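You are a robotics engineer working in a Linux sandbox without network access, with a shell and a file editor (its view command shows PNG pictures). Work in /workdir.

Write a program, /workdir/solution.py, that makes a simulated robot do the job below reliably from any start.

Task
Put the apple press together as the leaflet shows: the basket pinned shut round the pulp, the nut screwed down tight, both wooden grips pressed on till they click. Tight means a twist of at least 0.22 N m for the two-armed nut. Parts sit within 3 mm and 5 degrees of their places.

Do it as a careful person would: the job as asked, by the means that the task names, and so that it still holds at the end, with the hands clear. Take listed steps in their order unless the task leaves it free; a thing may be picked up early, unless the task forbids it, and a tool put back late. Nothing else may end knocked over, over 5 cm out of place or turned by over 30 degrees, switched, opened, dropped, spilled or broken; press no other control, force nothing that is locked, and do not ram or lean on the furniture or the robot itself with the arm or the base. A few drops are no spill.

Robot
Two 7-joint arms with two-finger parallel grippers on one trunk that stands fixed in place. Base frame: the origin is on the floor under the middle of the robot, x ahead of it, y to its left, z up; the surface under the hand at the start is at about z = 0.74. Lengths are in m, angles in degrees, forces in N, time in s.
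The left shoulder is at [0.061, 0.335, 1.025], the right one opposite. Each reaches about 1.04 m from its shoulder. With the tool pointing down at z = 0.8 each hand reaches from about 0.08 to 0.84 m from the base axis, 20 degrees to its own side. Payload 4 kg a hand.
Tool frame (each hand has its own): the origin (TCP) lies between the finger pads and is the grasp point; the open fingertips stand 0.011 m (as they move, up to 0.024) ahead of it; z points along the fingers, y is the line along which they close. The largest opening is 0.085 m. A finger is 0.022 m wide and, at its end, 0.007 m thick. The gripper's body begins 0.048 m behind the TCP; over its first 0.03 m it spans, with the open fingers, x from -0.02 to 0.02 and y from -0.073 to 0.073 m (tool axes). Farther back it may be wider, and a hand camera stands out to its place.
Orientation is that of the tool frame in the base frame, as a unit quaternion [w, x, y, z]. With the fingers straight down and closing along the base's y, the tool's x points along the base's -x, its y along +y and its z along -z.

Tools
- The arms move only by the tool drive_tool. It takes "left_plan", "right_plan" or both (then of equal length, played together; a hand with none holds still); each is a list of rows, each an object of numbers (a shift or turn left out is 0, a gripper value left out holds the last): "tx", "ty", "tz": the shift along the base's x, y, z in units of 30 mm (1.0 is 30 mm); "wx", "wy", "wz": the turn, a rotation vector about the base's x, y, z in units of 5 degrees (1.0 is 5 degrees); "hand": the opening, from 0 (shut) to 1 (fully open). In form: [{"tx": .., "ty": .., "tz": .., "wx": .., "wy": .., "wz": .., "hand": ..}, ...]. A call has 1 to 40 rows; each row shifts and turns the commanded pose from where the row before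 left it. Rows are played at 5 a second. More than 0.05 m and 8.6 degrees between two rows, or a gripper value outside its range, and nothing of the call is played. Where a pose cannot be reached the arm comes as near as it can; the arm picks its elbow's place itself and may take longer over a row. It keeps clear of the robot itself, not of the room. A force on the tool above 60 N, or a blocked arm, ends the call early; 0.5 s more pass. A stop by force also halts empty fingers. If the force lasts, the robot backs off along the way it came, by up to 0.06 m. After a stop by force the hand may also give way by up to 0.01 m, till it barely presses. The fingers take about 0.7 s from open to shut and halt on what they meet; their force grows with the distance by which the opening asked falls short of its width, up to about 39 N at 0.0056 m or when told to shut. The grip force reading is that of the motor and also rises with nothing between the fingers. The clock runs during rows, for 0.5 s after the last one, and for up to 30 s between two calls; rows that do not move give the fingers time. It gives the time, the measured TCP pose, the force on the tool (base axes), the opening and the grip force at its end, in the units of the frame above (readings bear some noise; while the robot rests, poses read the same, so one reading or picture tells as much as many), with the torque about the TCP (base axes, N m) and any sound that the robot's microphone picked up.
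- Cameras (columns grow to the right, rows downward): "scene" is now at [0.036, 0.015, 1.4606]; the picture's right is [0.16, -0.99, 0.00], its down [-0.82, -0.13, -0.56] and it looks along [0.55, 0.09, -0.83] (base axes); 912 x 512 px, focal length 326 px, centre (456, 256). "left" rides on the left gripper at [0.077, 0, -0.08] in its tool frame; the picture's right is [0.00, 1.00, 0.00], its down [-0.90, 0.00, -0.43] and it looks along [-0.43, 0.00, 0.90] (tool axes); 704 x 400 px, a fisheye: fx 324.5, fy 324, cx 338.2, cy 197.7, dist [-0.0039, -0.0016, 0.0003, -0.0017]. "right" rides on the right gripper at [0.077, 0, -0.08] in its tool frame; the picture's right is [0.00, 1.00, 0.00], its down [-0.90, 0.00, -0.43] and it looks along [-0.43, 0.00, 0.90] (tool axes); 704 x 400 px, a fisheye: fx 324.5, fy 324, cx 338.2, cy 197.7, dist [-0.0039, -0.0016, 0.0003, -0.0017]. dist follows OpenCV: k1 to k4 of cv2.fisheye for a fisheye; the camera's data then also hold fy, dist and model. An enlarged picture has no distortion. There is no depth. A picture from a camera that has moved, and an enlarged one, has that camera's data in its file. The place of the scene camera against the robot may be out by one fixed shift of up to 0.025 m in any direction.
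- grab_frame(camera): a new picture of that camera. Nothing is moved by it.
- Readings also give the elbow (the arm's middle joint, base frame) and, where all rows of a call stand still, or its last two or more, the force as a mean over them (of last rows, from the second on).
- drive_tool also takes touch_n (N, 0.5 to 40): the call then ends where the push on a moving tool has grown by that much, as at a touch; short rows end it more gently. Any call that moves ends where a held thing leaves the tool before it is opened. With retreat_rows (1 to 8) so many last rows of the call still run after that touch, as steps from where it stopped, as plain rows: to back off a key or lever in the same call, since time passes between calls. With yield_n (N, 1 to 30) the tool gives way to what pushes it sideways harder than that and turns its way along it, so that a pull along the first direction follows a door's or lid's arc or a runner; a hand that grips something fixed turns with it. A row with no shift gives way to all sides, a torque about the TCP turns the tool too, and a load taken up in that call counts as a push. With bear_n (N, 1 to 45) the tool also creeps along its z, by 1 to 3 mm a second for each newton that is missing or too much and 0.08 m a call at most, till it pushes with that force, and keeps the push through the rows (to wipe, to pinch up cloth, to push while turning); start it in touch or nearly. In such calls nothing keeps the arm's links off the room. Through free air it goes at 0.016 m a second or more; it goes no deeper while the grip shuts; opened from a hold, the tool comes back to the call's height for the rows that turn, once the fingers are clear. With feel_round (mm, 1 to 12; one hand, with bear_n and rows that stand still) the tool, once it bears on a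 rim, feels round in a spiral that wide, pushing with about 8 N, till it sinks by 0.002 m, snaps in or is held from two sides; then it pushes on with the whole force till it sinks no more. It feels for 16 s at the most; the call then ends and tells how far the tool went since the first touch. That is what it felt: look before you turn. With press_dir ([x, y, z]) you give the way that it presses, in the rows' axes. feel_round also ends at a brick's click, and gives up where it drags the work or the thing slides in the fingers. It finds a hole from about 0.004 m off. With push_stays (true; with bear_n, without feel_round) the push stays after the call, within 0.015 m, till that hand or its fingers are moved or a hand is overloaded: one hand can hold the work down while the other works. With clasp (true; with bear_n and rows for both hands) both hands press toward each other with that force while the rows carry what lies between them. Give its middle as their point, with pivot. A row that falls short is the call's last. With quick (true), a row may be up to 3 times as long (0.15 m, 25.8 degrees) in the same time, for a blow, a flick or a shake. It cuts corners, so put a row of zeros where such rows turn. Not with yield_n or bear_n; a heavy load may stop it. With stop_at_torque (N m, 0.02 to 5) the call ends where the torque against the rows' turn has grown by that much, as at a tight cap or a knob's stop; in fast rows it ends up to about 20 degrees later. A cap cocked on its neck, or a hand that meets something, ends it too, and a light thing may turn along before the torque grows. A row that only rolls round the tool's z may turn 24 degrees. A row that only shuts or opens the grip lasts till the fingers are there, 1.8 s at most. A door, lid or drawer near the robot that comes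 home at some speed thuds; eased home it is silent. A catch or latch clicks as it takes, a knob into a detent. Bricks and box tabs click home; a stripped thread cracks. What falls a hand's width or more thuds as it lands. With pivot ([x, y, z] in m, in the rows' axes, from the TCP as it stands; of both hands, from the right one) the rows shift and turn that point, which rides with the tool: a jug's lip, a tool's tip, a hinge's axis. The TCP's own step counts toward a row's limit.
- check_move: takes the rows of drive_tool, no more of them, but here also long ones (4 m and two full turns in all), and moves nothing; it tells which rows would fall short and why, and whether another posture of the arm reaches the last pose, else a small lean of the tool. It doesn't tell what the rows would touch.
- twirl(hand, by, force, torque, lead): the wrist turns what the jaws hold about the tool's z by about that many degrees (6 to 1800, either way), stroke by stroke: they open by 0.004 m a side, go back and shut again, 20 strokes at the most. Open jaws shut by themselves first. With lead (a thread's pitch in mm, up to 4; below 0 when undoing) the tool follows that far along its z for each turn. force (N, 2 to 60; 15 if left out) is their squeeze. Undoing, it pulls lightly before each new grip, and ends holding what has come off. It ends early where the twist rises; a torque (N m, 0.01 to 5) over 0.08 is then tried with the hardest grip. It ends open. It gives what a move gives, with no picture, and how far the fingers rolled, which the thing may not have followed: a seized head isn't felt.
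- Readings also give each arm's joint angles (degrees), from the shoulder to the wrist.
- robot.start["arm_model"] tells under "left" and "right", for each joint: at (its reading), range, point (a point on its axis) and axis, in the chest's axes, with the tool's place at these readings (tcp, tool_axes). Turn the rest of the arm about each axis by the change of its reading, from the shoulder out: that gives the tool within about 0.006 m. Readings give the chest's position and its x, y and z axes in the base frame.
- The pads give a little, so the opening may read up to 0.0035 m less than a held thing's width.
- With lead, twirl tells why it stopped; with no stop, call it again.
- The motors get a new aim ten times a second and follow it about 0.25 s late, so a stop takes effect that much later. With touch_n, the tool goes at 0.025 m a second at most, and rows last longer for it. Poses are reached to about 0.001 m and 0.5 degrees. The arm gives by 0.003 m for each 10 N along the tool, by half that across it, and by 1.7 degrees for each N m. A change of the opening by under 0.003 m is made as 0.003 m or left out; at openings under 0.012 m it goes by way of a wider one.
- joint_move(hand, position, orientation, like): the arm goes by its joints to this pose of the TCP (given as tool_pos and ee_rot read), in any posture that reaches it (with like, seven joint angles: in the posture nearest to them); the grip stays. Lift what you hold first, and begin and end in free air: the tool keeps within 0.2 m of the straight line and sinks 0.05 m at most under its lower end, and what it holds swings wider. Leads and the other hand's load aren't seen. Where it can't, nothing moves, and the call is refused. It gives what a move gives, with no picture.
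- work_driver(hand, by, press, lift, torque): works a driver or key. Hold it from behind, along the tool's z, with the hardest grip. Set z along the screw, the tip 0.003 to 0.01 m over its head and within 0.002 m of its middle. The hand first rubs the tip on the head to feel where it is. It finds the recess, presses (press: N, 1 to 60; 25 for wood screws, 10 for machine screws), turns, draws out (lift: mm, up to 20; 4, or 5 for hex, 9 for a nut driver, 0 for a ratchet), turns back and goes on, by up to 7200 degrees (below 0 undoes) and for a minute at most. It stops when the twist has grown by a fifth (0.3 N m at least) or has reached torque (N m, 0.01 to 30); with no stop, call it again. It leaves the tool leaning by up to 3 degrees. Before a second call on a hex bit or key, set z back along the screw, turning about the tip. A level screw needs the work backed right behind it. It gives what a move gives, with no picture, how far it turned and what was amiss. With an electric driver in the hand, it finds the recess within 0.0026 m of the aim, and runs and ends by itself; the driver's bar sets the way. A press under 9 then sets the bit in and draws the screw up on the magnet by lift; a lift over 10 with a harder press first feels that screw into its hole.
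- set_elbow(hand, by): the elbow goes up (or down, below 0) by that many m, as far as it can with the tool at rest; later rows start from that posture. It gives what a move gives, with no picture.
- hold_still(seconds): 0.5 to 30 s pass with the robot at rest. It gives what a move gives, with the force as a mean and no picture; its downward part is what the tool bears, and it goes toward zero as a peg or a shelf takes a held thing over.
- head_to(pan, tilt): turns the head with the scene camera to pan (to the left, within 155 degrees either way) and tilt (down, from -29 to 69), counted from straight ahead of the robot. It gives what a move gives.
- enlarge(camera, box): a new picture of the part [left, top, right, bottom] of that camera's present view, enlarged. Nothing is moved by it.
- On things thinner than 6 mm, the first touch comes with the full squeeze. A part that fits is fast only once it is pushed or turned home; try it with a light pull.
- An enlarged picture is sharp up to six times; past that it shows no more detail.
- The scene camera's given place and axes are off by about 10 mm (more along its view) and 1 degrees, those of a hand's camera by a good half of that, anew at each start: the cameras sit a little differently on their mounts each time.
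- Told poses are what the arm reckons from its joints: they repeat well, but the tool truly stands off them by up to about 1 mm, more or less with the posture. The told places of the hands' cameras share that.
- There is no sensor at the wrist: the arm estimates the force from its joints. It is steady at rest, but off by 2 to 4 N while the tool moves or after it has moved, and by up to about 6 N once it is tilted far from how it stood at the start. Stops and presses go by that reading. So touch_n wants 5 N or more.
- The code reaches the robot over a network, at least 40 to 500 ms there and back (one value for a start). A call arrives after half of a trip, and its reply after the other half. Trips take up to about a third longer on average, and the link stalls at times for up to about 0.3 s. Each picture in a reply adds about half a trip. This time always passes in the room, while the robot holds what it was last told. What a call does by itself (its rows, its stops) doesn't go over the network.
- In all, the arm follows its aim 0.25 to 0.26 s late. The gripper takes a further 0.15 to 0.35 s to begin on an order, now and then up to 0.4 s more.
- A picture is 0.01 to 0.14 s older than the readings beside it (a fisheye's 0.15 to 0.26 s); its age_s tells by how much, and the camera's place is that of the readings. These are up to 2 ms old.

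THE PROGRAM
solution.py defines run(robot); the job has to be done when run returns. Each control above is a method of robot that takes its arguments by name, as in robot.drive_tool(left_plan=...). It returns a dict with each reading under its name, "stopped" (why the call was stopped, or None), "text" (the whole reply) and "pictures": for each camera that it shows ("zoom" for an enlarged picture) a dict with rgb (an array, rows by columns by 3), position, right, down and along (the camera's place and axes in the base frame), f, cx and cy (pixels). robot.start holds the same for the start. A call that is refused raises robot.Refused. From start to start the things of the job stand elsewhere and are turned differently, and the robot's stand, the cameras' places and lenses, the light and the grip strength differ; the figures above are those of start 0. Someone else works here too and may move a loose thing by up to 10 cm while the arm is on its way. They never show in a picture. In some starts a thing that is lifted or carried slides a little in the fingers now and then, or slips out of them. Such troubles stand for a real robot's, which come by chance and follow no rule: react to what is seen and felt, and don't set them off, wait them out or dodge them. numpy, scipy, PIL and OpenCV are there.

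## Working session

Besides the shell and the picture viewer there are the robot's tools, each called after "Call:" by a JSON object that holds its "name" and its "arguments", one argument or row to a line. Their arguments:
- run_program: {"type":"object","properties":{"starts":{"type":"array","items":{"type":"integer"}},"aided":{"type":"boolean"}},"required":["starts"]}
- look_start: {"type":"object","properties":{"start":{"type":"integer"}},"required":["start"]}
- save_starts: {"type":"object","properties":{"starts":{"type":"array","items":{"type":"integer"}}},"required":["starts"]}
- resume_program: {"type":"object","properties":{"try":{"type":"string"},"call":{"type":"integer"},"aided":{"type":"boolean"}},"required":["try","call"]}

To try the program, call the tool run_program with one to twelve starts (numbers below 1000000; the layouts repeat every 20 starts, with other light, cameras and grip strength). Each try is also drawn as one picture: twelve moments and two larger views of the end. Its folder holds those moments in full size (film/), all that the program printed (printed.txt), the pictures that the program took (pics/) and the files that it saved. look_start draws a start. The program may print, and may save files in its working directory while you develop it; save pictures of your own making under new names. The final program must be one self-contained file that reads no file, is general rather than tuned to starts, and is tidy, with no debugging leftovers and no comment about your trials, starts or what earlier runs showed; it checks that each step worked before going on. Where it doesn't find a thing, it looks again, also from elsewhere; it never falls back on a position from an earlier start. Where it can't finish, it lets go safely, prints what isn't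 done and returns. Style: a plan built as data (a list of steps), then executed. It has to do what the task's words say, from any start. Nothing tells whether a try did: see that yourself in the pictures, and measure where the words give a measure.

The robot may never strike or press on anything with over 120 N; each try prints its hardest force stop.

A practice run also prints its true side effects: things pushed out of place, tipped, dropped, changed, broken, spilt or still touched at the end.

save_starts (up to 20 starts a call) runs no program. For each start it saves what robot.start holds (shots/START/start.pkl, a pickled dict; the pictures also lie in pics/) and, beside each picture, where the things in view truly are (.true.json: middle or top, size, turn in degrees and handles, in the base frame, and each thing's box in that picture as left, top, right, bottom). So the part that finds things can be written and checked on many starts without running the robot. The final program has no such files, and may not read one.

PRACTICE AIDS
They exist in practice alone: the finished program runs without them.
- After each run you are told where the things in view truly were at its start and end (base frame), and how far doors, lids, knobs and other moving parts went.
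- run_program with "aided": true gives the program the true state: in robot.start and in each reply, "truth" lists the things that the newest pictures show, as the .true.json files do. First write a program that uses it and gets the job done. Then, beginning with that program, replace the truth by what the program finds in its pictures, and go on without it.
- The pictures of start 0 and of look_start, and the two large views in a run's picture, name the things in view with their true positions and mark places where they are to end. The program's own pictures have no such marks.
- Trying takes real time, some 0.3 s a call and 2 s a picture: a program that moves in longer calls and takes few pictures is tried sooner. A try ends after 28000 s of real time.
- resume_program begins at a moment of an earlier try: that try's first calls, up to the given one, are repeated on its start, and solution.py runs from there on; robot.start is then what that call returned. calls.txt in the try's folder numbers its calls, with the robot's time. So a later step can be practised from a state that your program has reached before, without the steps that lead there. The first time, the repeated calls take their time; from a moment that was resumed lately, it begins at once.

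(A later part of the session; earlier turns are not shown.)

```bash
cd /workdir/dev && cat p2_vision.py
```

```text
# --------------------------------------------------------------------------------------- vision

# Middle and spread of log(red / green), log(blue / green) and log(brightness), in a picture
# that is balanced so that the table reads TABLE_RGB.
TABLE_RGB = np.array([120, 150, 120])
COLOURS = {
    "table": ((-0.21, -0.21, -0.2), (0.035, 0.06, 0.6)),
    "wood": ((0.24, -0.5, -0.6), (0.1, 0.12, 0.6)),
    "brown": ((0.28, -0.31, -0.9), (0.12, 0.09, 0.35)),
    "red": ((0.88, -0.18, -1.0), (0.27, 0.12, 0.6)),
    "black": ((-0.06, -0.14, -1.8), (0.09, 0.1, 0.45)),
    "steel": ((-0.05, -0.15, -0.2), (0.04, 0.07, 0.5)),
    "brass": ((0.17, -1.15, -0.6), (0.16, 0.23, 0.6)),
    "paper": ((-0.04, -0.13, 0.25), (0.05, 0.07, 0.3)),
}


def table_colour(rgb, expected=None):
    """The colour of the table in a picture: of its green pixels, or of those with the expected hue."""
    pixels = rgb[::4, ::4].reshape(-1, 3).astype(float)
    pixels = pixels[pixels.min(1) > 50]
    if expected is None:
        return np.median(pixels[pixels.argmax(1) == 1], 0)
    alike = pixels[np.ptp(np.log(pixels / expected), axis=1) < 0.06]
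    return expected * np.median(alike / expected) if len(alike) > rgb.size / 500 else expected


def sample(image, pixels):
    flat = pixels.reshape(-1, pixels.shape[-2], 2).astype(np.float32)
    values = cv2.remap(image, flat, None, cv2.INTER_LINEAR, borderMode=cv2.BORDER_REPLICATE)
    return values.reshape(pixels.shape[:-1] + image.shape[2:])


class View:
    """An enlarged picture with its camera. mount corrects the camera's told pose; fingers is (shape, pose)."""

    def __init__(self, picture, mount, table, fingers):
        self.lens, self.mount, self.fingers = picture, mount, fingers
        self.told = np.eye(4)
        self.told[:3] = np.column_stack([picture[key] for key in ("right", "down", "along", "position")])
        self.rgb = cv2.GaussianBlur((picture["rgb"] * TABLE_RGB / table + 6).astype(np.float32), (0, 0), 0.9)
        red, green, blue = np.moveaxis(self.rgb, 2, 0)
        self.features = np.log(np.stack([red / green, blue / green, (red + green + blue) / 408], 2))
        self.maps = {}

    @property
    def eye(self):
        return (self.told @ self.mount)[:3, 3]

    def project(self, points, change=np.eye(4)):
        lens, seen = self.lens, carry(inverse(self.told @ self.mount @ change), points)
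        return seen[..., :2] / np.maximum(seen[..., 2:], MM) * lens["f"] + (lens["cx"], lens["cy"])

    def shows(self, points):
        pixels = self.project(points)
        return ((pixels > 3) & (pixels < np.array(self.rgb.shape[1::-1]) - 4)).all(-1)

    def likeness(self, colour):
        """How well each pixel agrees with a colour, from 0 to 1."""
        if colour not in self.maps:
            middle, spread = np.array(COLOURS[colour], np.float32)
            self.maps[colour] = 1 / (1 + ((((self.features - middle) / spread) ** 2).sum(2) / 7) ** 3)
        return self.maps[colour]


@dataclass
class Edges:
    """Points on the visible edges of a shape; rim marks those on its outline."""
    points: np.ndarray
    outward: np.ndarray
    colours: np.ndarray
    rim: np.ndarray


def some(items, most):
    """About so many of the items, spread evenly but in step with no pattern among them."""
    return items[np.arange(len(items)) * 0.618034 % 1 * len(items) < most]


def visible_edges(view, shape, frame, most, blockers=()):
    eye = carry(inverse(frame), view.eye)
    rays = unit(eye - shape.points)
    left, right = (rays * shape.left).sum(1), (rays * shape.right).sum(1)
    rim = left * right < 0
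    crease = (np.minimum(left, right) > 0.1) & ((shape.left * shape.right).sum(1) < 0.8)
    across = np.cross(shape.tangents, rays)
    chosen = np.flatnonzero((rim | crease) & (np.linalg.norm(across, axis=1) > 0.25))
    chosen = chosen[view.shows(carry(frame, shape.points[chosen]))] if blockers else chosen
    chosen = some(chosen, most)
    for other, place in [(shape, frame), *blockers]:
        there = inverse(place) @ frame
        chosen = chosen[~other.hides(carry(there, eye), carry(there, shape.points[chosen]))]
    across = unit(across[chosen])
    across *= np.sign((across * (shape.left + shape.right)[chosen]).sum(1) + 1e-9)[:, None]
    return Edges(shape.points[chosen], across, shape.edge_colours[chosen], rim[chosen])


def contrast(view, shape, frame, shifts, margin):
    """For each shift of a shape: how well each of its colours ends, and the table begins, along its outline."""
    edges = visible_edges(view, shape, frame, 300)
    eye = carry(inverse(frame), view.eye)
    inside, outside = (edges.points + side * margin * edges.outward for side in (-1, 1))
    outline = edges.rim & shape.hides(eye, 2 * inside - eye) & ~shape.hides(eye, 2 * outside - eye)
    # Upright steel mirrors the table, so it only counts where there is nothing else.
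    colours = set(edges.colours[outline]) - {"steel"} or set(edges.colours[outline])
    scores, weights = [np.zeros(len(shifts))], [1e-6]
    for colour in sorted(colours):
        group = np.flatnonzero(outline & (edges.colours == colour))
        weights.append(np.sqrt(len(group)))
        group = some(group, 32)
        inner, outer = (view.project(carry(frame, side[group]) + shifts[:, None]) for side in (inside, outside))
        own, other = view.likeness(colour), (1 - view.likeness(colour) + view.likeness("table")) / 2
        scores.append(np.log((sample(own, inner) * sample(other, outer)).mean(1) + 0.02))
    return np.exp(np.average(scores, 0, weights)) * bool(colours)


def grid(reach=0, step=1):
    """Level shifts on a square lattice that reaches so far each way."""
    ticks = step * np.arange(-round(reach / step), round(reach / step) + 1)
    return np.stack(np.meshgrid(ticks, ticks, 0), -1).reshape(-1, 3)


def search(view, shape, frames, shifts, margin):
    """The best places of a shape among all frames and shifts, as (score, pose), best first."""
    found = []
    for frame in frames:
        scores = contrast(view, shape, frame, shifts, margin)
        for _ in range(3):
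            best = scores.argmax()
            found.append((scores[best], pose(shifts[best]) @ frame))
            scores[np.linalg.norm(shifts - shifts[best], axis=1) < shape.radius] = -1
    distinct = []
    for score, frame in sorted(found, key=lambda item: -item[0]):
        middle = carry(frame, shape.middle)
        if all(np.linalg.norm(middle - carry(other, shape.middle)) > 0.6 * shape.radius for _, other in distinct):
            distinct.append((score, frame))
    return distinct


def match_edges(view, frame, edges, reach):
    """Looks across each edge for the picture's own. Gives pixels, normals, pixels a metre and strengths."""
    points = carry(frame, edges.points)
    pixels = view.project(points)
    normals = (view.project(carry(frame, edges.points + MM * edges.outward)) - pixels) / MM
    scales = np.linalg.norm(normals, axis=1)
    normals = unit(normals)
    width = max(reach * np.median(scales), 1.5)
    steps = np.arange(-int(2 * width) - 8, int(2 * width) + 9) / 2
    line = pixels[:, None] + normals[:, None] * steps[:, None]
    rgb = sample(view.rgb, line)
    slope = np.linalg.norm(np.roll(rgb, -2, 1) - np.roll(rgb, 2, 1), axis=2)
    slope[:, :2] = slope[:, -2:] = 0
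    strength = slope / (0.05 * rgb.mean(2) + 4)
    peak = (slope >= np.roll(slope, 1, 1)) & (slope >= np.roll(slope, -1, 1)) & (abs(steps) <= width)
    score = peak * strength ** 2 / (strength ** 2 + 1)
    for colour in np.unique(edges.colours):
        group = edges.colours == colour
        own = sample(view.likeness(colour) - 0.5 * view.likeness("table"), line[group])
        score[group] *= 0.6 + 0.25 * np.roll(own, 6, 1) - 0.15 * np.roll(own, -6, 1) * edges.rim[group, None]
    rows, best = np.arange(len(points)), (score * np.exp(-(steps / width) ** 2)).argmax(1).clip(1, len(steps) - 2)
    before, at, after = (slope[rows, best + i] for i in (-1, 0, 1))
    offsets = steps[best] + np.clip((before - after) / np.minimum(before - 2 * at + after, -1e-6), -1, 1) / 4
    return pixels + normals * offsets[:, None], normals, scales, score[rows, best] * view.shows(points)


@dataclass
class Fit:
    """A pose, the share of the shape's edges that the pictures bear out, and the camera's correction."""
    frame: np.ndarray
    quality: float
    change: np.ndarray


def refine(views, shape, start, spread, axes=np.eye(4), blockers=(), reach=4 * MM, mount_spread=(0,) * 6):
    """Fits a shape's edges to pictures. spread: how far it may shift (mm) and turn about the given axes."""
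    centre = axes.copy()
    centre[:3, 3] = carry(start, shape.middle)
    spreads = np.array([*spread, *mount_spread]) * np.tile([MM, MM, MM, 1, 1, 1], 2)
    free = np.eye(12)[spreads > 0] * spreads

    def unpack(values):
        v = values @ free
        return centre @ pose(v[:3], v[3:6]) @ inverse(centre) @ start, pose(v[6:9], v[9:])

    def misses(values):
        frame, change = unpack(values)
        return np.concatenate([((view.project(carry(frame, edges.points), change) - pixels) * normals).sum(1) / scales
                               for view, edges, (pixels, normals, scales, _) in matches])

    values = np.zeros(len(free))
    for width in np.repeat(np.geomspace(reach, 0.8 * MM, 5), 2):
        frame, change = unpack(values)
        matches = []
        for view in views:
            moved = copy(view)
            moved.mount = view.mount @ change
            edges = visible_edges(moved, shape, frame, 700, [view.fingers, *blockers])
            if len(edges.points) < 8:
                return Fit(start, 0, np.eye(4))
            matches.append((view, edges, match_edges(moved, frame, edges, width)))
        scales, strengths = (np.concatenate([match[2][i] for match in matches]) for i in (2, 3))
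        noise = np.maximum(width / 3, 0.6 / scales)
        slopes = np.array([misses(values + 1e-3 * step) - misses(values) for step in np.eye(len(free))]).T * 1e3
        for _ in range(3):
            miss = misses(values)
            weights = strengths / (noise ** 2 + miss ** 2) * 60 * len(views) / len(miss)
            values -= np.linalg.solve(slopes.T * weights @ slopes + np.eye(len(free)), slopes.T * weights @ miss + values)
    agreed = np.minimum(strengths / 0.4, 1) * (abs(misses(values)) < 0.4 * MM + 0.7 / scales)
    frame, change = unpack(values)
    return Fit(frame, agreed.mean(), change)


def locate_pan(views, around, reach):
    """The pan's pose, to a few mm, from pictures whose cameras may disagree by as much."""
    places = [search(view, PAN, [around], grid(reach, 3 * MM), 6 * MM)[0][1][:3, 3] for view in views]
    spout = max(range(0, 360, 3), key=lambda yaw: sum(
        contrast(view, SPOUT, pose(place, yaw * Z), grid(), 5 * MM)[0] for view, place in zip(views, places)))
    return pose(np.mean(places, 0), spout * Z)
```

```bash
cd /workdir/dev && cat p3_motion.py
```

```text
# ---------------------------------------------------------------------------------------- hands

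SHOULDERS = {"left": np.array([0.061, 0.335, 1.025]), "right": np.array([0.061, -0.335, 1.025])}
UPPER_ARM, FOREARM, WRIST_TO_TCP = 0.4208, 0.3143, 0.3095
CAMERA = pose((0.077, 0, -0.08)) @ pose(turn=-25.5 * Y) @ pose(turn=90 * Z)
WIDEST = 0.085
MIDLINE = 0.08  # each hand keeps to its own side of this y where it can


class Trouble(Exception):
    """Something went wrong; another attempt may mend it."""


def pointing(yaw, pitch=0):
    """The tool pointing down with its camera toward yaw + 180; pitch leans its body away from the camera."""
    return pose(turn=yaw * Z) @ pose(turn=(180 + pitch) * Y)


def backed(tool, by):
    return tool @ pose(-by * Z)


def camera_over(point, height, yaw, pitch):
    """The tool's pose that has its camera straight over a point, at a height."""
    tool = pointing(yaw, pitch)
    return pose(np.array([point[0], point[1], height]) - (tool @ CAMERA)[:3, 3]) @ tool


def camera_on(point, distance, tool):
    """A tool's pose, shifted so that its camera has a point at a distance, clear of the fingers."""
    return pose(point - carry(tool @ CAMERA, distance * unit(Z - 0.14 * Y))) @ tool


def lean_and_yaw(tool):
    lean = swing(-Z, tool[:3, 2])
    return lean, bearing(-(pose(turn=-lean) @ tool)[:3, 0])


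def headroom(tool, opening):
    """How far a hand could sink before its fingertips touch the table or its body comes close to it."""
    corners = hand_shape(round(opening / MM)).corners
    return min(carry(tool, corners)[:, 2] - 0.06 * (fingertip(opening) - corners[:, 2])) - TABLE


def drive_row(start, end):
    shift = (end[:3, 3] - start[:3, 3]) / 0.03
    turn = Rotation.from_matrix(end[:3, :3] @ start[:3, :3].T).as_rotvec(degrees=True) / 5
    return dict(zip(("tx", "ty", "tz", "wx", "wy", "wz"), map(float, (*shift, *turn))))


class Hand:
    """One arm with its gripper and camera. readings is shared by both hands and holds the newest reply.

    load is the part in the fingers, hold its pose in the tool frame; snaps counts the snaps heard.
    """

    def __init__(self, robot, side, readings):
        self.robot, self.side, self.readings = robot, side, readings
        self.shoulder = SHOULDERS[side]
        self.mount = np.eye(4)
        self.table = table_colour(readings["pictures"][side]["rgb"])
        self.load = self.hold = None
        self.snaps = 0

    @property
    def tool(self):
        w, x, y, z = self.readings[f"{self.side}_ee_rot"]
        return pose(self.readings[f"{self.side}_tool_pos"], Rotation.from_quat([x, y, z, w]).as_rotvec(degrees=True))

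    @property
    def opening(self):
        return self.readings[f"{self.side}_grip_width"]

    @property
    def body(self):
        """Points all over the hand and its load, in the tool frame."""
        points = hand_shape(round(self.opening / MM)).cloud
        return np.concatenate([points, carry(self.hold, self.load.shape.cloud)]) if self.load else points

    def easy_yaw(self, point):
        """The tool's yaw over a point that leaves the last joint in the middle of its range."""
        return bearing(point[:2] - self.shoulder[:2]) + 180

    def wrist(self, tool):
        """Roughly how far the last joint stands from the middle of its range at a pose."""
        return wrap(lean_and_yaw(tool)[1] - self.easy_yaw(tool[:3, 3]))

    def strain(self, tool):
        """How hard a pose is on the arm; over 2 it is too near the end of its reach or of a joint's range."""
        wrist = backed(tool, WRIST_TO_TCP)[:3, 3]
        stretch, along = np.linalg.norm(wrist - self.shoulder), unit(wrist - self.shoulder)
        across = max((MIDLINE - wrist[1]) * np.sign(self.shoulder[1]), 0)
        cosine = np.clip((FOREARM ** 2 + stretch ** 2 - UPPER_ARM ** 2) / (2 * FOREARM * stretch), -1, 1)
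        forearm = cosine * along - np.sqrt(1 - cosine ** 2) * unit(Z - along * along[2])
        bend, roll = angle_between(forearm, tool[:3, 2]), self.wrist(tool)
        return (((stretch - 0.495) / 0.21) ** 8 + ((bend - 62) / 45) ** 8 + (roll / 130) ** 8
                + (roll / 300) ** 2 + (across / 0.22) ** 2)

    def call(self, control, **arguments):
        """Calls a control of the robot, and notices when the load is lost."""
        try:
            reply = getattr(self.robot, control)(**arguments)
        except self.robot.Refused as refusal:
            raise Trouble(f"{control} was refused: {refusal}") from refusal
        self.readings.update(reply)
        self.snaps += any("heard" in line and "snap" in line for line in reply["text"].splitlines())
        if part := self.load:
            part.frame = self.tool @ self.hold
            if self.opening < 3 * MM or "left the tool" in reply["text"]:
                self.load, part.known = None, False
                raise Trouble(f"the {part.name} slipped out of the fingers")
        return reply

    def drive(self, rows, **options):
        """Plays some rows. Tells whether they all ran, with no stop and none out of reach."""
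        reply = self.call("drive_tool", **{f"{self.side}_plan": rows}, **options)
        return not reply["stopped"] and "out of reach" not in reply["text"]

    def path(self, start, goal, step):
        """Poses along a straight line, turning the way round that the wrist's range allows."""
        (lean, yaw), (last_lean, last_yaw) = lean_and_yaw(start), lean_and_yaw(goal)
        shift, turn = goal[:3, 3] - start[:3, 3], wrap(last_yaw - yaw)
        if abs(turn) > 20:
            joint = self.readings[f"{self.side}_joint angles"][6] * (1 if self.side == "right" else -1)
            rough = self.wrist(goal) - joint
            turn = rough + wrap(turn - rough)
        count = int(max(np.linalg.norm(shift) / step, (abs(turn) + np.linalg.norm(last_lean - lean)) / 8)) + 1
        return [pose(start[:3, 3] + k * shift, lean + k * (last_lean - lean)) @ pointing(yaw + k * turn)
                for k in np.linspace(0, 1, count + 1)]

    def follow(self, goals, step, **options):
        """Goes straight from goal to goal and settles. Tells whether it got through without a stop."""
        poses = [self.tool]
        for goal in goals:
            poses += self.path(poses[-1], goal, step)[1:]
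        rows = [drive_row(*pair) for pair in pairwise(poses + poses[-1:] * 2)]
        return all(self.drive(rows[i:i + 40], **options) for i in range(0, len(rows), 40))

    def move(self, *goals, step=0.02):
        if not self.follow(goals, step):
            raise Trouble(f"the {self.side} arm was stopped on its way")

    def feel(self, goal, step=3 * MM, force=6):
        """Goes slowly toward a pose until it touches something. Gives the distance that is left."""
        self.follow([goal], step, touch_n=force)
        return np.linalg.norm(goal[:3, 3] - self.tool[:3, 3])

    def jump(self, goal):
        """Goes to a pose by the joints, on a way that isn't known beforehand."""
        x, y, z, w = map(float, Rotation.from_matrix(goal[:3, :3]).as_quat())
        self.call("joint_move", hand=self.side, position=goal[:3, 3].tolist(), orientation=[w, x, y, z])

    def roll(self, by, step=6, **options):
        """Turns about the vertical. Tells whether it got through without a stop."""
        count = int(abs(by) / step) + 1
        return self.drive([{"wz": float(by / count / 5)}] * count + [{"wz": 0.0}], **options)

    def spread(self, opening):
        self.load = None
        self.drive([{"hand": float(min(opening / WIDEST, 1))}])

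    def look(self, point, half):
        """An enlarged picture that shows a point and so much room round it."""
        seen = carry(inverse(self.tool @ CAMERA), point)
        middle = (338, 198) + 324 * unit(seen[:2]) * np.radians(angle_between(seen, Z))
        size = np.clip(324 * np.arctan(half / np.linalg.norm(seen)), 45, 200)
        middle = np.clip(middle, size, np.array([704, 400]) - size)
        reply = self.call("enlarge", camera=self.side, box=[int(edge) for edge in (*middle - size, *middle + size)])
        picture = reply["pictures"]["zoom"]
        fingers = hand_shape(round(self.opening / MM), False), self.tool
        return View(picture, self.mount, table_colour(picture["rgb"], self.table), fingers)


class Room:
    """The free room over the table between some things, given as (shape, pose)."""

    def __init__(self, things):
        self.tree = cKDTree(np.concatenate([carry(frame, shape.cloud) for shape, frame in things] + [-Z[None]]))
        self.crowdings = {}

    def gaps(self, points, most):
        return np.minimum(self.tree.query(points, distance_upper_bound=most)[0], most)

    def clear(self, tool, body, margin):
        """The lowest pose, from this one up, at which a body keeps a margin from everything."""
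        while True:
            points = carry(tool, body)
            if min(self.gaps(points, margin).min(), points[:, 2].min() - TABLE) >= margin:
                return tool
            tool = raised(tool, 0.007)

    def crowding(self, tool, width, opening):
        """How cramped a hand is that opens from a width: 0 with room to spare, infinite where it would touch."""
        key = (*tool[:3].round(3).flat, width, opening)
        if key not in self.crowdings:
            self.crowdings[key] = np.inf
            if headroom(tool, width) > -2.5 * MM:
                cloud = hand_shape(round(opening / MM)).cloud
                gaps = self.gaps(carry(tool, cloud[cloud[:, 2] < fingertip(opening) - 6 * MM]), 0.015)
                if gaps.min() > 3 * MM:
                    self.crowdings[key] = 300 * ((0.015 - gaps) ** 2).sum()
        return self.crowdings[key]
```

```bash
cd /workdir/dev && sed -n 1,330p p4_job.py
```

```text
# ---------------------------------------------------------------------------------------- parts

ROUND = range(0, 360, 15)


def resting(shape, turn=(0, 0, 0), yaws=ROUND, lift=0):
    """Poses of a turned shape on the table, with its middle over the origin."""
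    frame = pose(turn=turn) @ pose(-shape.middle)
    height = TABLE + lift * MM - carry(frame, shape.corners)[:, 2].min()
    return [pose(height * Z, yaw * Z) @ frame for yaw in yaws]


@dataclass
class Grasp:
    """The tool's pose in a part's frame, the part's width between the fingers, and how little it is liked."""
    tool: np.ndarray
    width: float
    cost: float


def pinches(width, *styles, yaws=ROUND, place=np.eye(4), cost=0):
    """Grasps of a width (mm) about the z axis of place.

    A style is (pitch, how far the fingertips reach past that axis, their height), in degrees and mm.
    """
    return [Grasp(backed(place @ at(0, 0, 0, yaw) @ at(-past * np.sign(pitch), 0, height) @ pointing(0, pitch),
                         fingertip(width * MM)), width * MM, cost + abs(pitch) / 100 + 0.5 * (pitch < 0))
            for pitch, past, height in styles for yaw in yaws]


def both_ways(*styles):
    return [(side * pitch, past, height) for pitch, past, height in styles for side in (1, -1)]


@dataclass
class Kind:
    """What parts of one sort have in common.

    margin: half the width of its slimmest telling feature, in mm. proof: the quality of fit that tells it from
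    other things. rests: its upright poses on the table; falls: lists of those it may take after a fall.
    grasps serve to put it on the press, aids only to set it straight. turns: yaws that serve as well on the press.
    """
    shape: Shape
    margin: float
    proof: float
    rests: list
    falls: list = ()
    grasps: list = ()
    aids: list = ()
    turns: list = (0,)


def half_kind(shape):
    staves = [at(0, 0, 0, angle) @ at(60.2, 0, 0) for angle in (0, -40, 40, -60, 60, -80, 80)]
    return Kind(shape, 4, 0.65, resting(shape, yaws=range(0, 360, 6)),
                [resting(shape, side * 90 * Y, range(0, 360, 6)) for side in (1, -1)],
                pinches(9, *both_ways((25, 4, 68)), yaws=(-90, 90), place=staves[0]),
                [grasp for stave in staves
                 for grasp in pinches(9, (0, 0, 68), *both_ways((45, 4, 70)), yaws=(-90, 90), place=stave, cost=1)])


def ring_kind(shape, margin, width, tips):
    return Kind(shape, margin, 0.72, resting(shape, yaws=[0]), [resting(shape, 90 * Y)],
                pinches(width, (0, 0, tips)), pinches(width, *both_ways((25, 4, 6), (45, 8, 9), (90, 10, 5))), ROUND)


HOLDER_KIND = Kind(HOLDER, 4, 0.75, resting(HOLDER, yaws=range(0, 90, 10)))
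PIN_KIND = Kind(PIN, 2.5, 0.72, [], [resting(PIN, 90 * Y)],
                pinches(15, (0, 0, 35)) + pinches(15, *both_ways((30, -3, 40.5), (45, -1.3, 38.2), (60, 1, 36.5)), cost=1),
                pinches(15, *both_ways((90, 6.5, 43))), ROUND)
SPACER_KIND = ring_kind(SPACER, 3, 50, 1.5)
GRIP_KIND = Kind(GRIP, 3, 0.62, resting(GRIP, yaws=[0]), [resting(GRIP, 90 * Y), resting(GRIP, 180 * Y, [0])],
                 pinches(24, (0, 0, 12), (25, 3, 16))
                 + pinches(24, *both_ways((30, 0.5, 25.5), (45, 2.2, 23.2), (60, 4.5, 21.5)), cost=1),
                 pinches(24, *both_ways((90, 10.5, 28), (135, 2.2, 31.8))), ROUND)
KINDS = {
    "pan": Kind(PAN, 6, 0.5, resting(PAN, yaws=[0], lift=24)),
    "leaflet": Kind(LEAFLET, 10, 0.4, resting(LEAFLET, yaws=range(-40, 41, 4))),
    "black-eyed half": half_kind(BLACK_HALF),
    "red-eyed half": half_kind(RED_HALF),
    "disc": Kind(DISC, 5, 0.7, resting(DISC, yaws=[0]), [], pinches(40, (25, 3, 19)),
                 pinches(40, (0, 0, 19), *both_ways((40, 5, 22))), ROUND),
    "first holder": HOLDER_KIND, "second holder": HOLDER_KIND,
    "first pin": PIN_KIND, "second pin": PIN_KIND,
    "nut": Kind(NUT, 3, 0.58, resting(NUT, yaws=range(0, 180, 6)), [resting(NUT, 90 * X, range(0, 360, 6))],
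                pinches(31, (0, 0, 4), yaws=(0, 180)),
                pinches(31, *both_ways((25, 4, 7)), yaws=(0, 180))
                + [grasp for end in (-53, 53)
                   for grasp in pinches(8, *both_ways((45, 0, 28), (90, 6, 32)), yaws=(-90, 90), place=at(end, 0, 0), cost=1)], ROUND),
    "first spacer": SPACER_KIND, "second spacer": SPACER_KIND,
    "washer": ring_kind(WASHER, 2.5, 38, 1),
    "first grip": GRIP_KIND, "second grip": GRIP_KIND,
}
LOOKALIKES = {BLACK_HALF: RED_HALF, RED_HALF: BLACK_HALF}


@dataclass(eq=False)
class Part:
    """frame is where it was last seen, known tells whether that still holds, fitted whether it is on the press."""
    name: str
    kind: Kind
    frame: np.ndarray = None
    known: bool = False
    fitted: bool = False

    @property
    def shape(self):
        return self.kind.shape

    @property
    def middle(self):
        return carry(self.frame, self.shape.middle)


@dataclass
class Seat:
    """Where a part belongs, in the frame of a base part, and how much higher it may come to rest."""
    base: str
    place: np.ndarray
    slack: float = 4 * MM


# ---------------------------------------------------------------------------------------- bench

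OVERLOOKS = np.array([(0.5, 0.1), (0.5, 0.4), (0.48, -0.18), (0.66, 0.1), (0.35, 0.25), (0.35, -0.05),
                      (0.62, -0.32), (0.62, 0.5), (0.36, 0.52), (0.38, -0.38)])
PARKED = {"left": pose((0.33, 0.6, 1.1)) @ pointing(210), "right": pose((0.33, -0.48, 1.1)) @ pointing(160)}
NUDGES = [(0, 0), (0, 0), (1.2, 0), (-1.2, 0), (0, 1.2), (0, -1.2), (1.8, 1.8), (-1.8, -1.8), (1.8, -1.8), (-1.8, 1.8)]
TAKING, LEAVING = 0.02, 0.012  # how much wider than a part the fingers open


def leeway(frame):
    """How far a fit may shift (mm) and turn a part from a pose at which it rests."""
    return (10, 10, 0.3, 0, 0, 10) if tilt(frame) < 1 and frame[2, 3] < TABLE + 5 * MM else (6, 6, 1.5, 4, 4, 10)


def best_fit(fits, lead=0):
    """The fit of the highest quality; the first one has so much of a lead."""
    first, *others = fits
    return max([first, *others], key=lambda fit: fit.quality + lead * (fit is first))


class Bench:
    """The robot's two hands, of which one works at a time, and what it knows of the things on the table."""

    def __init__(self, robot):
        readings = dict(robot.start)
        self.hands = {side: Hand(robot, side, readings) for side in SHOULDERS}
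        self.hand = None
        self.parts = {name: Part(name, kind) for name, kind in KINDS.items()}
        self.pan = self.parts["pan"]
        self.setbacks = 0
        self.chance = np.random.default_rng(0)

    def scenery(self, left_out=None):
        return [(part.shape, part.frame) for part in self.parts.values() if part.known and part is not left_out]

    def whim(self):
        """A small random cost that makes a choice come out differently after a setback."""
        return min(self.setbacks, 3) * 0.3 * self.chance.random()

    # Moving about

    def travel(self, goal, hovering=False):
        """Goes to a pose through free air, or with hovering to the lowest free pose over it.

        A load stays low over the table and rises only just before the press.
        """
        hand = self.hand
        room, body, start = Room(self.scenery(hand.load)), hand.body, hand.tool
        margin, step = (0.018, 0.02) if hand.load else (0.03, 0.035)
        goal = room.clear(goal, body, margin) if hovering else goal
        low, high = sorted((start[2, 3], goal[2, 3]))

        def free_height(tool):
            if hand.load:
                tool = levelled(tool, high if apart(tool, self.pan.frame) < 0.17 else low)
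            else:
                tool = levelled(tool, max(tool[2, 3], min(high, 0.9)))
            roomy = room.clear(tool, body, margin)
            return (roomy if hand.strain(roomy) < 4 else room.clear(tool, body, 0.01))[2, 3]

        poses = hand.path(start, goal, step)
        heights = np.array([start[2, 3], *map(free_height, poses), goal[2, 3]])
        heights = np.minimum(np.maximum.accumulate(heights), np.maximum.accumulate(heights[::-1])[::-1])
        hand.move(*(levelled(tool, heights[i:i + 3].max()) for i, tool in enumerate(poses)), goal, step=step)

    def park(self):
        """Takes the hand out of the way; by its joints if it is stuck high over the table."""
        if hand := self.hand:
            try:
                self.travel(PARKED[hand.side])
            except Trouble:
                if hand.tool[2, 3] < 1.03:
                    raise
                hand.jump(PARKED[hand.side])

    def use(self, hand):
        """Gives the work to a hand, with the other one out of its way."""
        if hand is not self.hand:
            self.hand = next(other for other in self.hands.values() if other is not hand)
            self.park()
            self.hand = hand
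        return hand

    def nearer_hand(self, point):
        return self.hands["left" if point[1] > MIDLINE else "right"]

    def overlook(self, spot):
        """A wide picture of the table from over a spot."""
        hand = self.use(self.nearer_hand(spot))
        self.travel(camera_over(spot, 1.18, hand.easy_yaw(spot), 14))
        return hand.look(np.append(spot, TABLE), 0.3)

    # Finding things

    def look_at(self, part, frame):
        return self.hand.look(carry(frame, part.shape.middle), 1.2 * part.shape.radius + 0.012)

    def fit(self, view, part, start, spread, **options):
        return refine([view], part.shape, start, spread, blockers=self.scenery(part), **options)

    def is_taken(self, part, frame):
        """Whether a part at this pose would lie in or under another thing that is known."""
        points = carry(frame, part.shape.cloud)
        for shape, place in self.scenery(part):
            other = carry(place, shape.cloud)
            tree = cKDTree(other[other[:, 2] > points[:, 2].min() + 4 * MM, :2])
            if np.mean(tree.query(points[:, :2])[0] < 5 * MM) > 0.4:
                return True
        return False

    def accept(self, view, part, fit):
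        """Takes a fit for the part's pose if the picture shows enough of it, and nothing else explains it."""
        def outline(shape):
            return contrast(view, shape, fit.frame, grid(), 0.7 * part.kind.margin * MM)[0]

        in_view, in_all = (len(visible_edges(view, part.shape, fit.frame, 300, blockers).points)
                           for blockers in ([view.fingers, *self.scenery(part)], ()))
        least = outline(LOOKALIKES[part.shape]) if part.shape in LOOKALIKES else 0.15
        part.known = fit.quality > part.kind.proof and in_view > 0.4 * in_all and outline(part.shape) > least
        part.frame = fit.frame if part.known else part.frame
        return part.known

    def recognise(self, part, frame, postures):
        """Looks closely whether the part is at about this pose, or there in another posture."""
        view, margin = self.look_at(part, frame), part.kind.margin * MM
        there = pose(carry(frame, part.shape.middle) * (1, 1, 0))
        starts = [search(view, part.shape, [there @ rest for rest in rests], grid(0.012, margin / 2), margin)[0][1]
                  for rests in postures]
        return self.accept(view, part, best_fit(self.fit(view, part, start, leeway(start)) for start in (frame, *starts)))

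    def spot(self, view, part, around, fallen):
        """Searches a wide picture round a point of the table, and looks closely at the likeliest places."""
        if part.shape is PIN:
            for shape, holder in self.scenery():
                free = all(apart(frame, holder) > 0.01 for other, frame in self.scenery() if other is PIN)
                if shape is HOLDER and free and view.shows(holder[:3, 3]) and self.recognise(part, holder @ at(0, 0, 4), []):
                    return
        postures = [rests for rests in (part.kind.rests, *part.kind.falls * fallen) if rests]
        frames = [pose((*around, 0)) @ rest for rests in postures for rest in rests]
        margin = part.kind.margin * MM
        found = search(view, part.shape, frames, grid(0.2, 1.3 * margin), margin)
        for frame in [frame for score, frame in found[:8] if score > 0.22 and not self.is_taken(part, frame)][:4]:
            if self.recognise(part, frame, postures):
                return

    def find(self, parts, spots, fallen=False):
        """Looks down on one spot of the table after another until all these parts are known."""
        for spot in spots:
            if all(part.known for part in parts):
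                return
            view = self.overlook(spot)
            for part in parts:
                if not part.known:
                    self.spot(view, part, spot, fallen)

    def find_again(self, part):
        """Searches for a part that has moved or fallen, in widening circles from where it was."""
        last = self.pan.middle[:2] if part.frame is None else np.clip(part.middle[:2], (0.32, -0.42), (0.68, 0.55))
        spots = [last, *sorted(OVERLOOKS, key=lambda spot: np.linalg.norm(spot - last))]
        holders = [other for other in self.parts.values()
                   if other.shape is HOLDER and other.known and np.linalg.norm(other.middle[:2] - last) < 0.02]
        for holder in holders:
            holder.known = False
        self.find([*holders, part], spots[:2], fallen=True)
        self.find([part], spots[2:], fallen=True)
        if not part.known:
            raise Trouble(f"the {part.name} is nowhere to be seen")

    def move_pan(self, frame):
        change = frame @ inverse(self.pan.frame)
        for part in self.parts.values():
            if part.fitted or part is self.pan:
                part.frame = change @ part.frame

    def see_press(self):
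        """Looks at the press from where the hand is, and brings its pose up to date.

        Once the nut is on, the pan's turn no longer matters and is left as it is: the nut's own is measured.
        """
        pan, last = self.pan, self.pan.frame
        for _ in range(2):
            view = self.hand.look(carry(pan.frame, 0.08 * Z), 0.13)
            fit = self.fit(view, pan, pan.frame, (4, 4, 0, 0, 0, 0 if self.parts["nut"].fitted else 2))
            if fit.quality > pan.kind.proof:
                self.move_pan(fit.frame)
                return view
            self.move_pan(locate_pan([self.hand.look(last[:3, 3], 0.25)], last, 0.12))
        self.move_pan(last)
        raise Trouble("the pan isn't where it was")

    def view_press(self):
        """Brings the camera over the press, turning the hand no more than is needed, and looks through open fingers."""
        hand = self.hand
        yaw = lean_and_yaw(hand.tool)[1]
        tools = {turn: camera_over(self.pan.frame[:3, 3], 1.11, yaw + turn, 20) for turn in range(-180, 180, 15)}
        self.travel(tools[min(tools, key=lambda turn: hand.strain(tools[turn]) + abs(turn) / 200 + self.whim())])
        hand.spread(WIDEST)
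        return self.see_press()

    def see_upright(self, view, part, frame):
        """Fits a part that stands on the press at about this pose, however it is turned."""
        turned = [frame @ at(0, 0, 0, yaw) for yaw in part.kind.turns]
        likeliest = search(view, part.shape, turned, grid(), part.kind.margin * MM)[0][1]
        return best_fit(self.fit(view, part, start, (3, 3, 2, 2, 2, 8)) for start in (frame, likeliest))

    def seat_pose(self, seat):
```

```bash
cd /workdir/dev && sed -n 331,800p p4_job.py
```

```text
        return self.parts[seat.base].frame @ seat.place

    def sits(self, part, seat):
        """Looks whether a part sits on its seat; if it does, it counts as a part of the press from then on."""
        view, place = self.view_press(), self.seat_pose(seat)
        yaw = bearing((inverse(place) @ part.frame)[:3, 0]) if len(part.kind.turns) > 1 else 0
        place = place @ at(0, 0, 0, yaw)
        fit = best_fit((self.see_upright(view, part, raised(place, lift * MM)) for lift in (0, 8, 16)), lead=0.06)
        part.known = fit.quality > 0.55
        if not part.known:
            return False
        error = inverse(place) @ fit.frame
        part.fitted = apart(place, fit.frame) < 4 * MM and error[2, 3] < seat.slack + 2 * MM and tilt(error) < 5
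        part.frame = fit.frame
        return part.fitted

    # Handling things

    def cost(self, hand, room, frame, grasp, wider):
        """How hard it is to have a hand at a grasp of a part at this pose; infinite where it can't be done."""
        tool = frame @ grasp.tool
        strain = hand.strain(raised(tool, 0.05))
        return strain + room.crowding(tool, grasp.width, grasp.width + wider) if strain < 2 else np.inf

    def plan(self, part, grasps, goals):
        """The best hand and grasp to take a part to one of some goals, given as (pose, cost); None if there is none."""
        room, best, least = Room(self.scenery(part)), None, np.inf
        for hand in self.hands.values():
            for grasp in grasps:
                slant = abs((part.frame @ grasp.tool)[2, 1])
                cost = grasp.cost + 5 * slant + self.whim() + self.cost(hand, room, part.frame, grasp, TAKING)
                if cost < least:
                    cost += min(extra + self.cost(hand, room, goal, grasp, LEAVING) for goal, extra in goals)
                    best, least = ((hand, grasp), cost) if cost < least else (best, least)
        return best

    def best_goal(self, goals):
        """Of some goals for the load, given as (pose, cost), the one that suits the hand best."""
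        hand = self.hand
        room, grasp = Room(self.scenery(hand.load)), Grasp(inverse(hand.hold), round(hand.opening, 3), 0)
        return min(goals, key=lambda goal: (goal[1] + self.cost(hand, room, goal[0], grasp, LEAVING),
                                            hand.strain(goal[0] @ grasp.tool) - 5 * (goal[0] @ grasp.tool)[2, 3]))[0]

    def seat_goals(self, part, seat):
        return [(self.seat_pose(seat) @ at(0, 0, 0, yaw), 0) for yaw in part.kind.turns]

    def table_goals(self, part):
        """Poses for a part on a free spot of the table; it is best upright, or else with its top toward the robot."""
        others = cKDTree(np.concatenate([carry(frame, shape.cloud)[:, :2] for shape, frame in self.scenery(part)]))
        spots = np.array([(x, y) for x in np.arange(0.52, 0.63, 0.02) for y in np.arange(-0.3, 0.5, 0.02)])
        merits = np.minimum(others.query(spots)[0] - part.shape.radius, 0.07)
        spot = spots[np.argmax(merits - 0.1 * np.linalg.norm(spots - part.middle[:2], axis=1))]
        rests = [rest @ at(0, 0, 0, yaw) for rest in part.kind.rests or [at(0, 0, TABLE / MM)] for yaw in part.kind.turns]
        return [(pose((*spot, 0)) @ rest, angle_between(rest[:3, 2], 2 * Z - X) / 20)
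                for rest in rests + sum(part.kind.falls, [])]

    def fetch(self, part, seat):
        """Takes a part up in a way that serves at its seat. One that lies badly for this is first set straight."""
        for _ in range(3):
            if not part.known:
                self.find_again(part)
            if choice := self.plan(part, part.kind.grasps, self.seat_goals(part, seat)):
                return self.pick(part, *choice)
            choice = self.plan(part, [*part.kind.grasps, *part.kind.aids], self.table_goals(part))
            if not choice:
                break
            self.pick(part, *choice)
            self.set_down()
        part.known = False
        raise Trouble(f"the fingers can't get at the {part.name}")

    def pick(self, part, hand, grasp):
        self.use(hand).spread(grasp.width + TAKING)
        expected = part.frame
        self.travel(backed(expected @ grasp.tool, 0.07))
        view = self.look_at(part, expected)
        if not self.accept(view, part, self.fit(view, part, expected, leeway(expected))):
            raise Trouble(f"the {part.name} isn't where it was")
        goal = part.frame @ grasp.tool
        goal = raised(goal, max(-headroom(goal, grasp.width), 0))
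        hand.move(backed(goal, 0.05))
        if hand.feel(goal, 5 * MM) < 3 * MM:
            hand.spread(0)
            if abs(hand.opening - grasp.width) < 4 * MM:
                hand.load, hand.hold = part, inverse(hand.tool) @ part.frame
                if self.see_load():
                    return hand.move(raised(hand.tool, 0.015), step=0.005)
            hand.spread(grasp.width + TAKING)
        part.known = False
        hand.move(backed(hand.tool, 0.07))
        raise Trouble(f"the fingers missed the {part.name}")

    def see_load(self):
        """Measures how the part lies in the fingers, where it may have slid. Tells whether it was seen there."""
        hand, part = self.hand, self.hand.load
        view = hand.look(part.middle, 1.15 * part.shape.radius + 0.005)
        fit = self.fit(view, part, part.frame, (1.5, 0.5, 3, 1, 2, 1.5), axes=hand.tool, reach=3 * MM)
        if fit.quality < 0.8:
            slid = [self.fit(view, part, raised(part.frame, drop * MM), (3, 1, 3, 2, 6, 2), axes=hand.tool)
                    for drop in (4, 0, -4, -8, -12)]
            fit = best_fit([fit, *slid], lead=0.05)
        if fit.quality > 0.5:
            part.frame, hand.hold = fit.frame, inverse(hand.tool) @ fit.frame
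        return fit.quality > 0.5

    def see_work(self, base):
        """Measures the load and the part that it goes on from one viewpoint, so that the camera's errors cancel."""
        view = self.see_press()
        if base is not self.pan:
            fit = self.fit(view, base, base.frame, (2, 2, 1, 0, 0, 2))
            base.frame = fit.frame if fit.quality > 0.5 else base.frame
        if not self.see_load():
            raise Trouble(f"the {self.hand.load.name} has shifted in the fingers")

    def lower(self, seat):
        """Brings the load over its seat and feels it down; where it lands high, it is tried again a little aside."""
        hand, part, base = self.hand, self.hand.load, self.parts[seat.base]
        place = inverse(base.frame) @ self.best_goal(self.seat_goals(part, seat))
        self.travel(base.frame @ place @ inverse(hand.hold), hovering=True)
        for count, (x, y) in enumerate(NUDGES):
            self.see_work(base)
            goal = base.frame @ at(x, y, 0) @ place @ inverse(hand.hold)
            hand.move(levelled(goal, hand.tool[2, 3]))
            hand.feel(raised(goal, -4 * MM), force=min(6 + count, 10))
            self.see_load()
            error = inverse(base.frame @ place) @ part.frame
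            if error[2, 3] < seat.slack and np.linalg.norm(error[:2, 3]) < 4 * MM:
                return
            hand.move(raised(hand.tool, 8 * MM))
        raise Trouble(f"the {part.name} doesn't go down onto its seat")

    def let_go(self):
        self.hand.spread(self.hand.opening + LEAVING)
        self.hand.move(backed(self.hand.tool, 0.04))

    def set_down(self):
        """Puts the load, if there is one, on a free spot of the table."""
        hand = self.hand
        if hand and (part := hand.load):
            goal = self.best_goal(self.table_goals(part)) @ inverse(hand.hold)
            self.travel(goal, hovering=True)
            hand.feel(raised(goal, -4 * MM))
            self.let_go()
            part.known = False


# ---------------------------------------------------------------------------------------- steps

STIRS = pinches(42, (0, 0, 5), yaws=(0, 180))
PLAY = 48  # how far the fingers turn from there before they meet the nut's arms
FIRM = 0.33  # N m; the nut is tight at 0.22, and the torque reading may be off by the rest


def find_pan(bench):
    pan = bench.pan
    for spot in OVERLOOKS:
        view = bench.overlook(spot)
        score, frame = search(view, PAN, [pose((*spot, TABLE))], grid(0.2, 8 * MM), 6 * MM)[0]
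        if score > 0.4:
            pan.frame, pan.known = locate_pan([view], frame, 0.015), True
            return
    raise Trouble("the pan is nowhere to be seen")


def calibrate(bench, side):
    """Learns how a hand's camera sits on its mount, from views of the pan from several sides."""
    if bench.setbacks:
        find_pan(bench)
    hand, pan, views = bench.use(bench.hands[side]), bench.pan, []
    middle = carry(pan.frame, 0.08 * Z)
    yaw = hand.easy_yaw(middle)
    for turn in (-100, -40, 40, 100):
        tool = pose(turn=15 * toward(yaw + 90)) @ pointing(yaw + turn + 30 * bench.whim())
        bench.travel(camera_on(middle, 0.27, tool), hovering=True)
        views.append(hand.look(middle, 0.14))
    start = locate_pan(views, pan.frame, 0.03)
    fit = best_fit(refine(views, PAN, start, (10, 10, 0.3, 0, 0, 3), reach=reach * MM, mount_spread=(6, 6, 12, 1, 1, 1))
                   for reach in (12, 20, 28))
    if fit.quality < 0.62:
        raise Trouble(f"the pictures of the {side} camera don't agree on the pan")
    pan.frame, hand.mount = levelled(fit.frame, TABLE), hand.mount @ fit.change


def find_parts(bench):
    """Finds what stands on the table. A part that is missed here is searched for again when its turn comes."""
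    bench.find([bench.parts["leaflet"]], np.roll(OVERLOOKS, -3, 0)[:4])
    bench.find([part for part in bench.parts.values() if part.name != "leaflet"], np.roll(OVERLOOKS, -1, 0))


def set_on(bench, name, seat):
    """Puts a part on its seat. One that was lost right over it may have dropped into place."""
    part = bench.parts[name]
    lost_there = not part.known and part.frame is not None and apart(part.frame, bench.seat_pose(seat)) < 0.03
    if lost_there and bench.sits(part, seat):
        return
    bench.fetch(part, seat)
    bench.lower(seat)
    bench.let_go()
    part.known = False
    if not bench.sits(part, seat):
        raise Trouble(f"the {name} doesn't sit on its seat")


def stir(hand, nut, by, step):
    """Sets the open fingers on both sides of the nut's hub and pushes its arms round by up to so much.

    Tells whether the torque rose to well over the least that is tight.
    """
    start = max((nut.frame @ grasp.tool for grasp in STIRS), key=lambda tool: wrap(hand.wrist(tool) + 50))
    hand.spread(STIRS[0].width)
    hand.move(levelled(start, hand.tool[2, 3]), raised(start, 0.02))
    if hand.feel(start, 4 * MM) > 3 * MM:
        hand.move(raised(start, 0.04))
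        raise Trouble("the fingers don't get in beside the nut's arms")
    stopped = not hand.roll(-np.clip(hand.wrist(start) + 110, PLAY + 30, PLAY + by), step, stop_at_torque=FIRM)
    turned = wrap(lean_and_yaw(start)[1] - lean_and_yaw(hand.tool)[1] - 120) + 120 - PLAY
    nut.frame = nut.frame @ at(0, 0, -turned / 180, -max(turned, 0))
    hand.roll(8)
    hand.move(raised(hand.tool, 0.03))
    return stopped and turned > -6


def screw_down(bench, height):
    """Turns the nut down half a turn at a stroke, until a stroke meets a firm torque and a slow one does so again."""
    nut, pan = bench.parts["nut"], bench.pan
    hand = bench.use(min(bench.hands.values(), key=lambda hand: min(hand.strain(nut.frame @ g.tool) for g in STIRS)))
    view, firm = bench.view_press(), 0
    for _ in range(36):
        fit = bench.see_upright(view, nut, nut.frame)
        if fit.quality < 0.5:
            raise Trouble("the nut can't be made out")
        place = inverse(pan.frame) @ fit.frame
        over = max(place[2, 3] / MM - height, 0)
        tight = firm >= 2 and over < 3
        nut.frame = pan.frame @ at(0, 0, height + over * (not tight), bearing(place[:3, 0]))
        if tight:
            return
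        if firm > 2:
            raise Trouble("the nut jams before it is down")
        firm = (firm + 1) * (stir(hand, nut, 30, 3) if firm else stir(hand, nut, 180, 6))
        view = bench.view_press() if firm >= 2 else bench.see_press()
    raise Trouble("the nut doesn't get tight")


def press_home(bench, name, seat):
    """Presses on a grip with the shut fingertips until it snaps onto its stud."""
    grip, room = bench.parts[name], Room(bench.scenery(bench.parts[name]))
    options = [(hand, push) for hand in bench.hands.values() for push in pinches(0, (0, 0, 42))]
    hand, push = min(options, key=lambda option: bench.cost(option[0], room, bench.seat_pose(seat), option[1], 0))
    bench.use(hand).spread(0)
    goal, snaps = bench.seat_pose(seat) @ push.tool, hand.snaps
    bench.travel(raised(goal, seat.slack + 0.008))
    for force in (18, 24, 30):
        hand.feel(raised(goal, -0.012), 1.5 * MM, force)
        hand.move(raised(hand.tool, 0.015))
        if hand.snaps > snaps:
            return
    raise Trouble(f"the {name} doesn't click")


STUDS = [Seat("nut", at(end, 0, 20), slack=12 * MM) for end in (53, -53)]
PLAN = [
    ("find the pan", find_pan, ()),
    ("calibrate the right camera", calibrate, ("right",)),
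    ("calibrate the left camera", calibrate, ("left",)),
    ("find the parts", find_parts, ()),
    ("set the black-eyed half at the back", set_on, ("black-eyed half", Seat("pan", at(-1, 0, 30, 180)))),
    ("set the red-eyed half at the spout", set_on, ("red-eyed half", Seat("pan", at(1, 0, 30)))),
    ("pin one side of the basket", set_on, ("first pin", Seat("pan", at(0.5, 80, 71)))),
    ("pin the other side of the basket", set_on, ("second pin", Seat("pan", at(0.5, -80, 71)))),
    ("lay the disc on the pulp", set_on, ("disc", Seat("pan", at(0, 0, 90)))),
    ("put on the first spacer", set_on, ("first spacer", Seat("pan", at(0, 0, 122)))),
    ("put on the second spacer", set_on, ("second spacer", Seat("pan", at(0, 0, 137)))),
    ("put on the washer", set_on, ("washer", Seat("pan", at(0, 0, 152)))),
    ("set the nut on the thread", set_on, ("nut", Seat("pan", at(0, 0, 172)))),
    ("screw the nut down tight", screw_down, (160,)),
    ("set the first grip on its stud", set_on, ("first grip", STUDS[0])),
    ("press the first grip home", press_home, ("first grip", STUDS[0])),
    ("set the second grip on its stud", set_on, ("second grip", STUDS[1])),
    ("press the second grip home", press_home, ("second grip", STUDS[1])),
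]


def attempt(bench, action, *arguments):
    """Tries an action a few times, each time with empty hands. Tells whether it succeeded."""
    for bench.setbacks in range(6):
        try:
            bench.set_down()
            action(bench, *arguments)
            return True
        except Trouble as trouble:
            print(f"Setback: {trouble}.")
    return False


def run(robot):
    bench, steps = Bench(robot), list(PLAN)
    while steps and attempt(bench, steps[0][1], *steps[0][2]):
        steps.pop(0)
    attempt(bench, Bench.park)
    print("Not done: " + "; ".join(title for title, _, _ in steps) + "." if steps else "The press is put together.")
```

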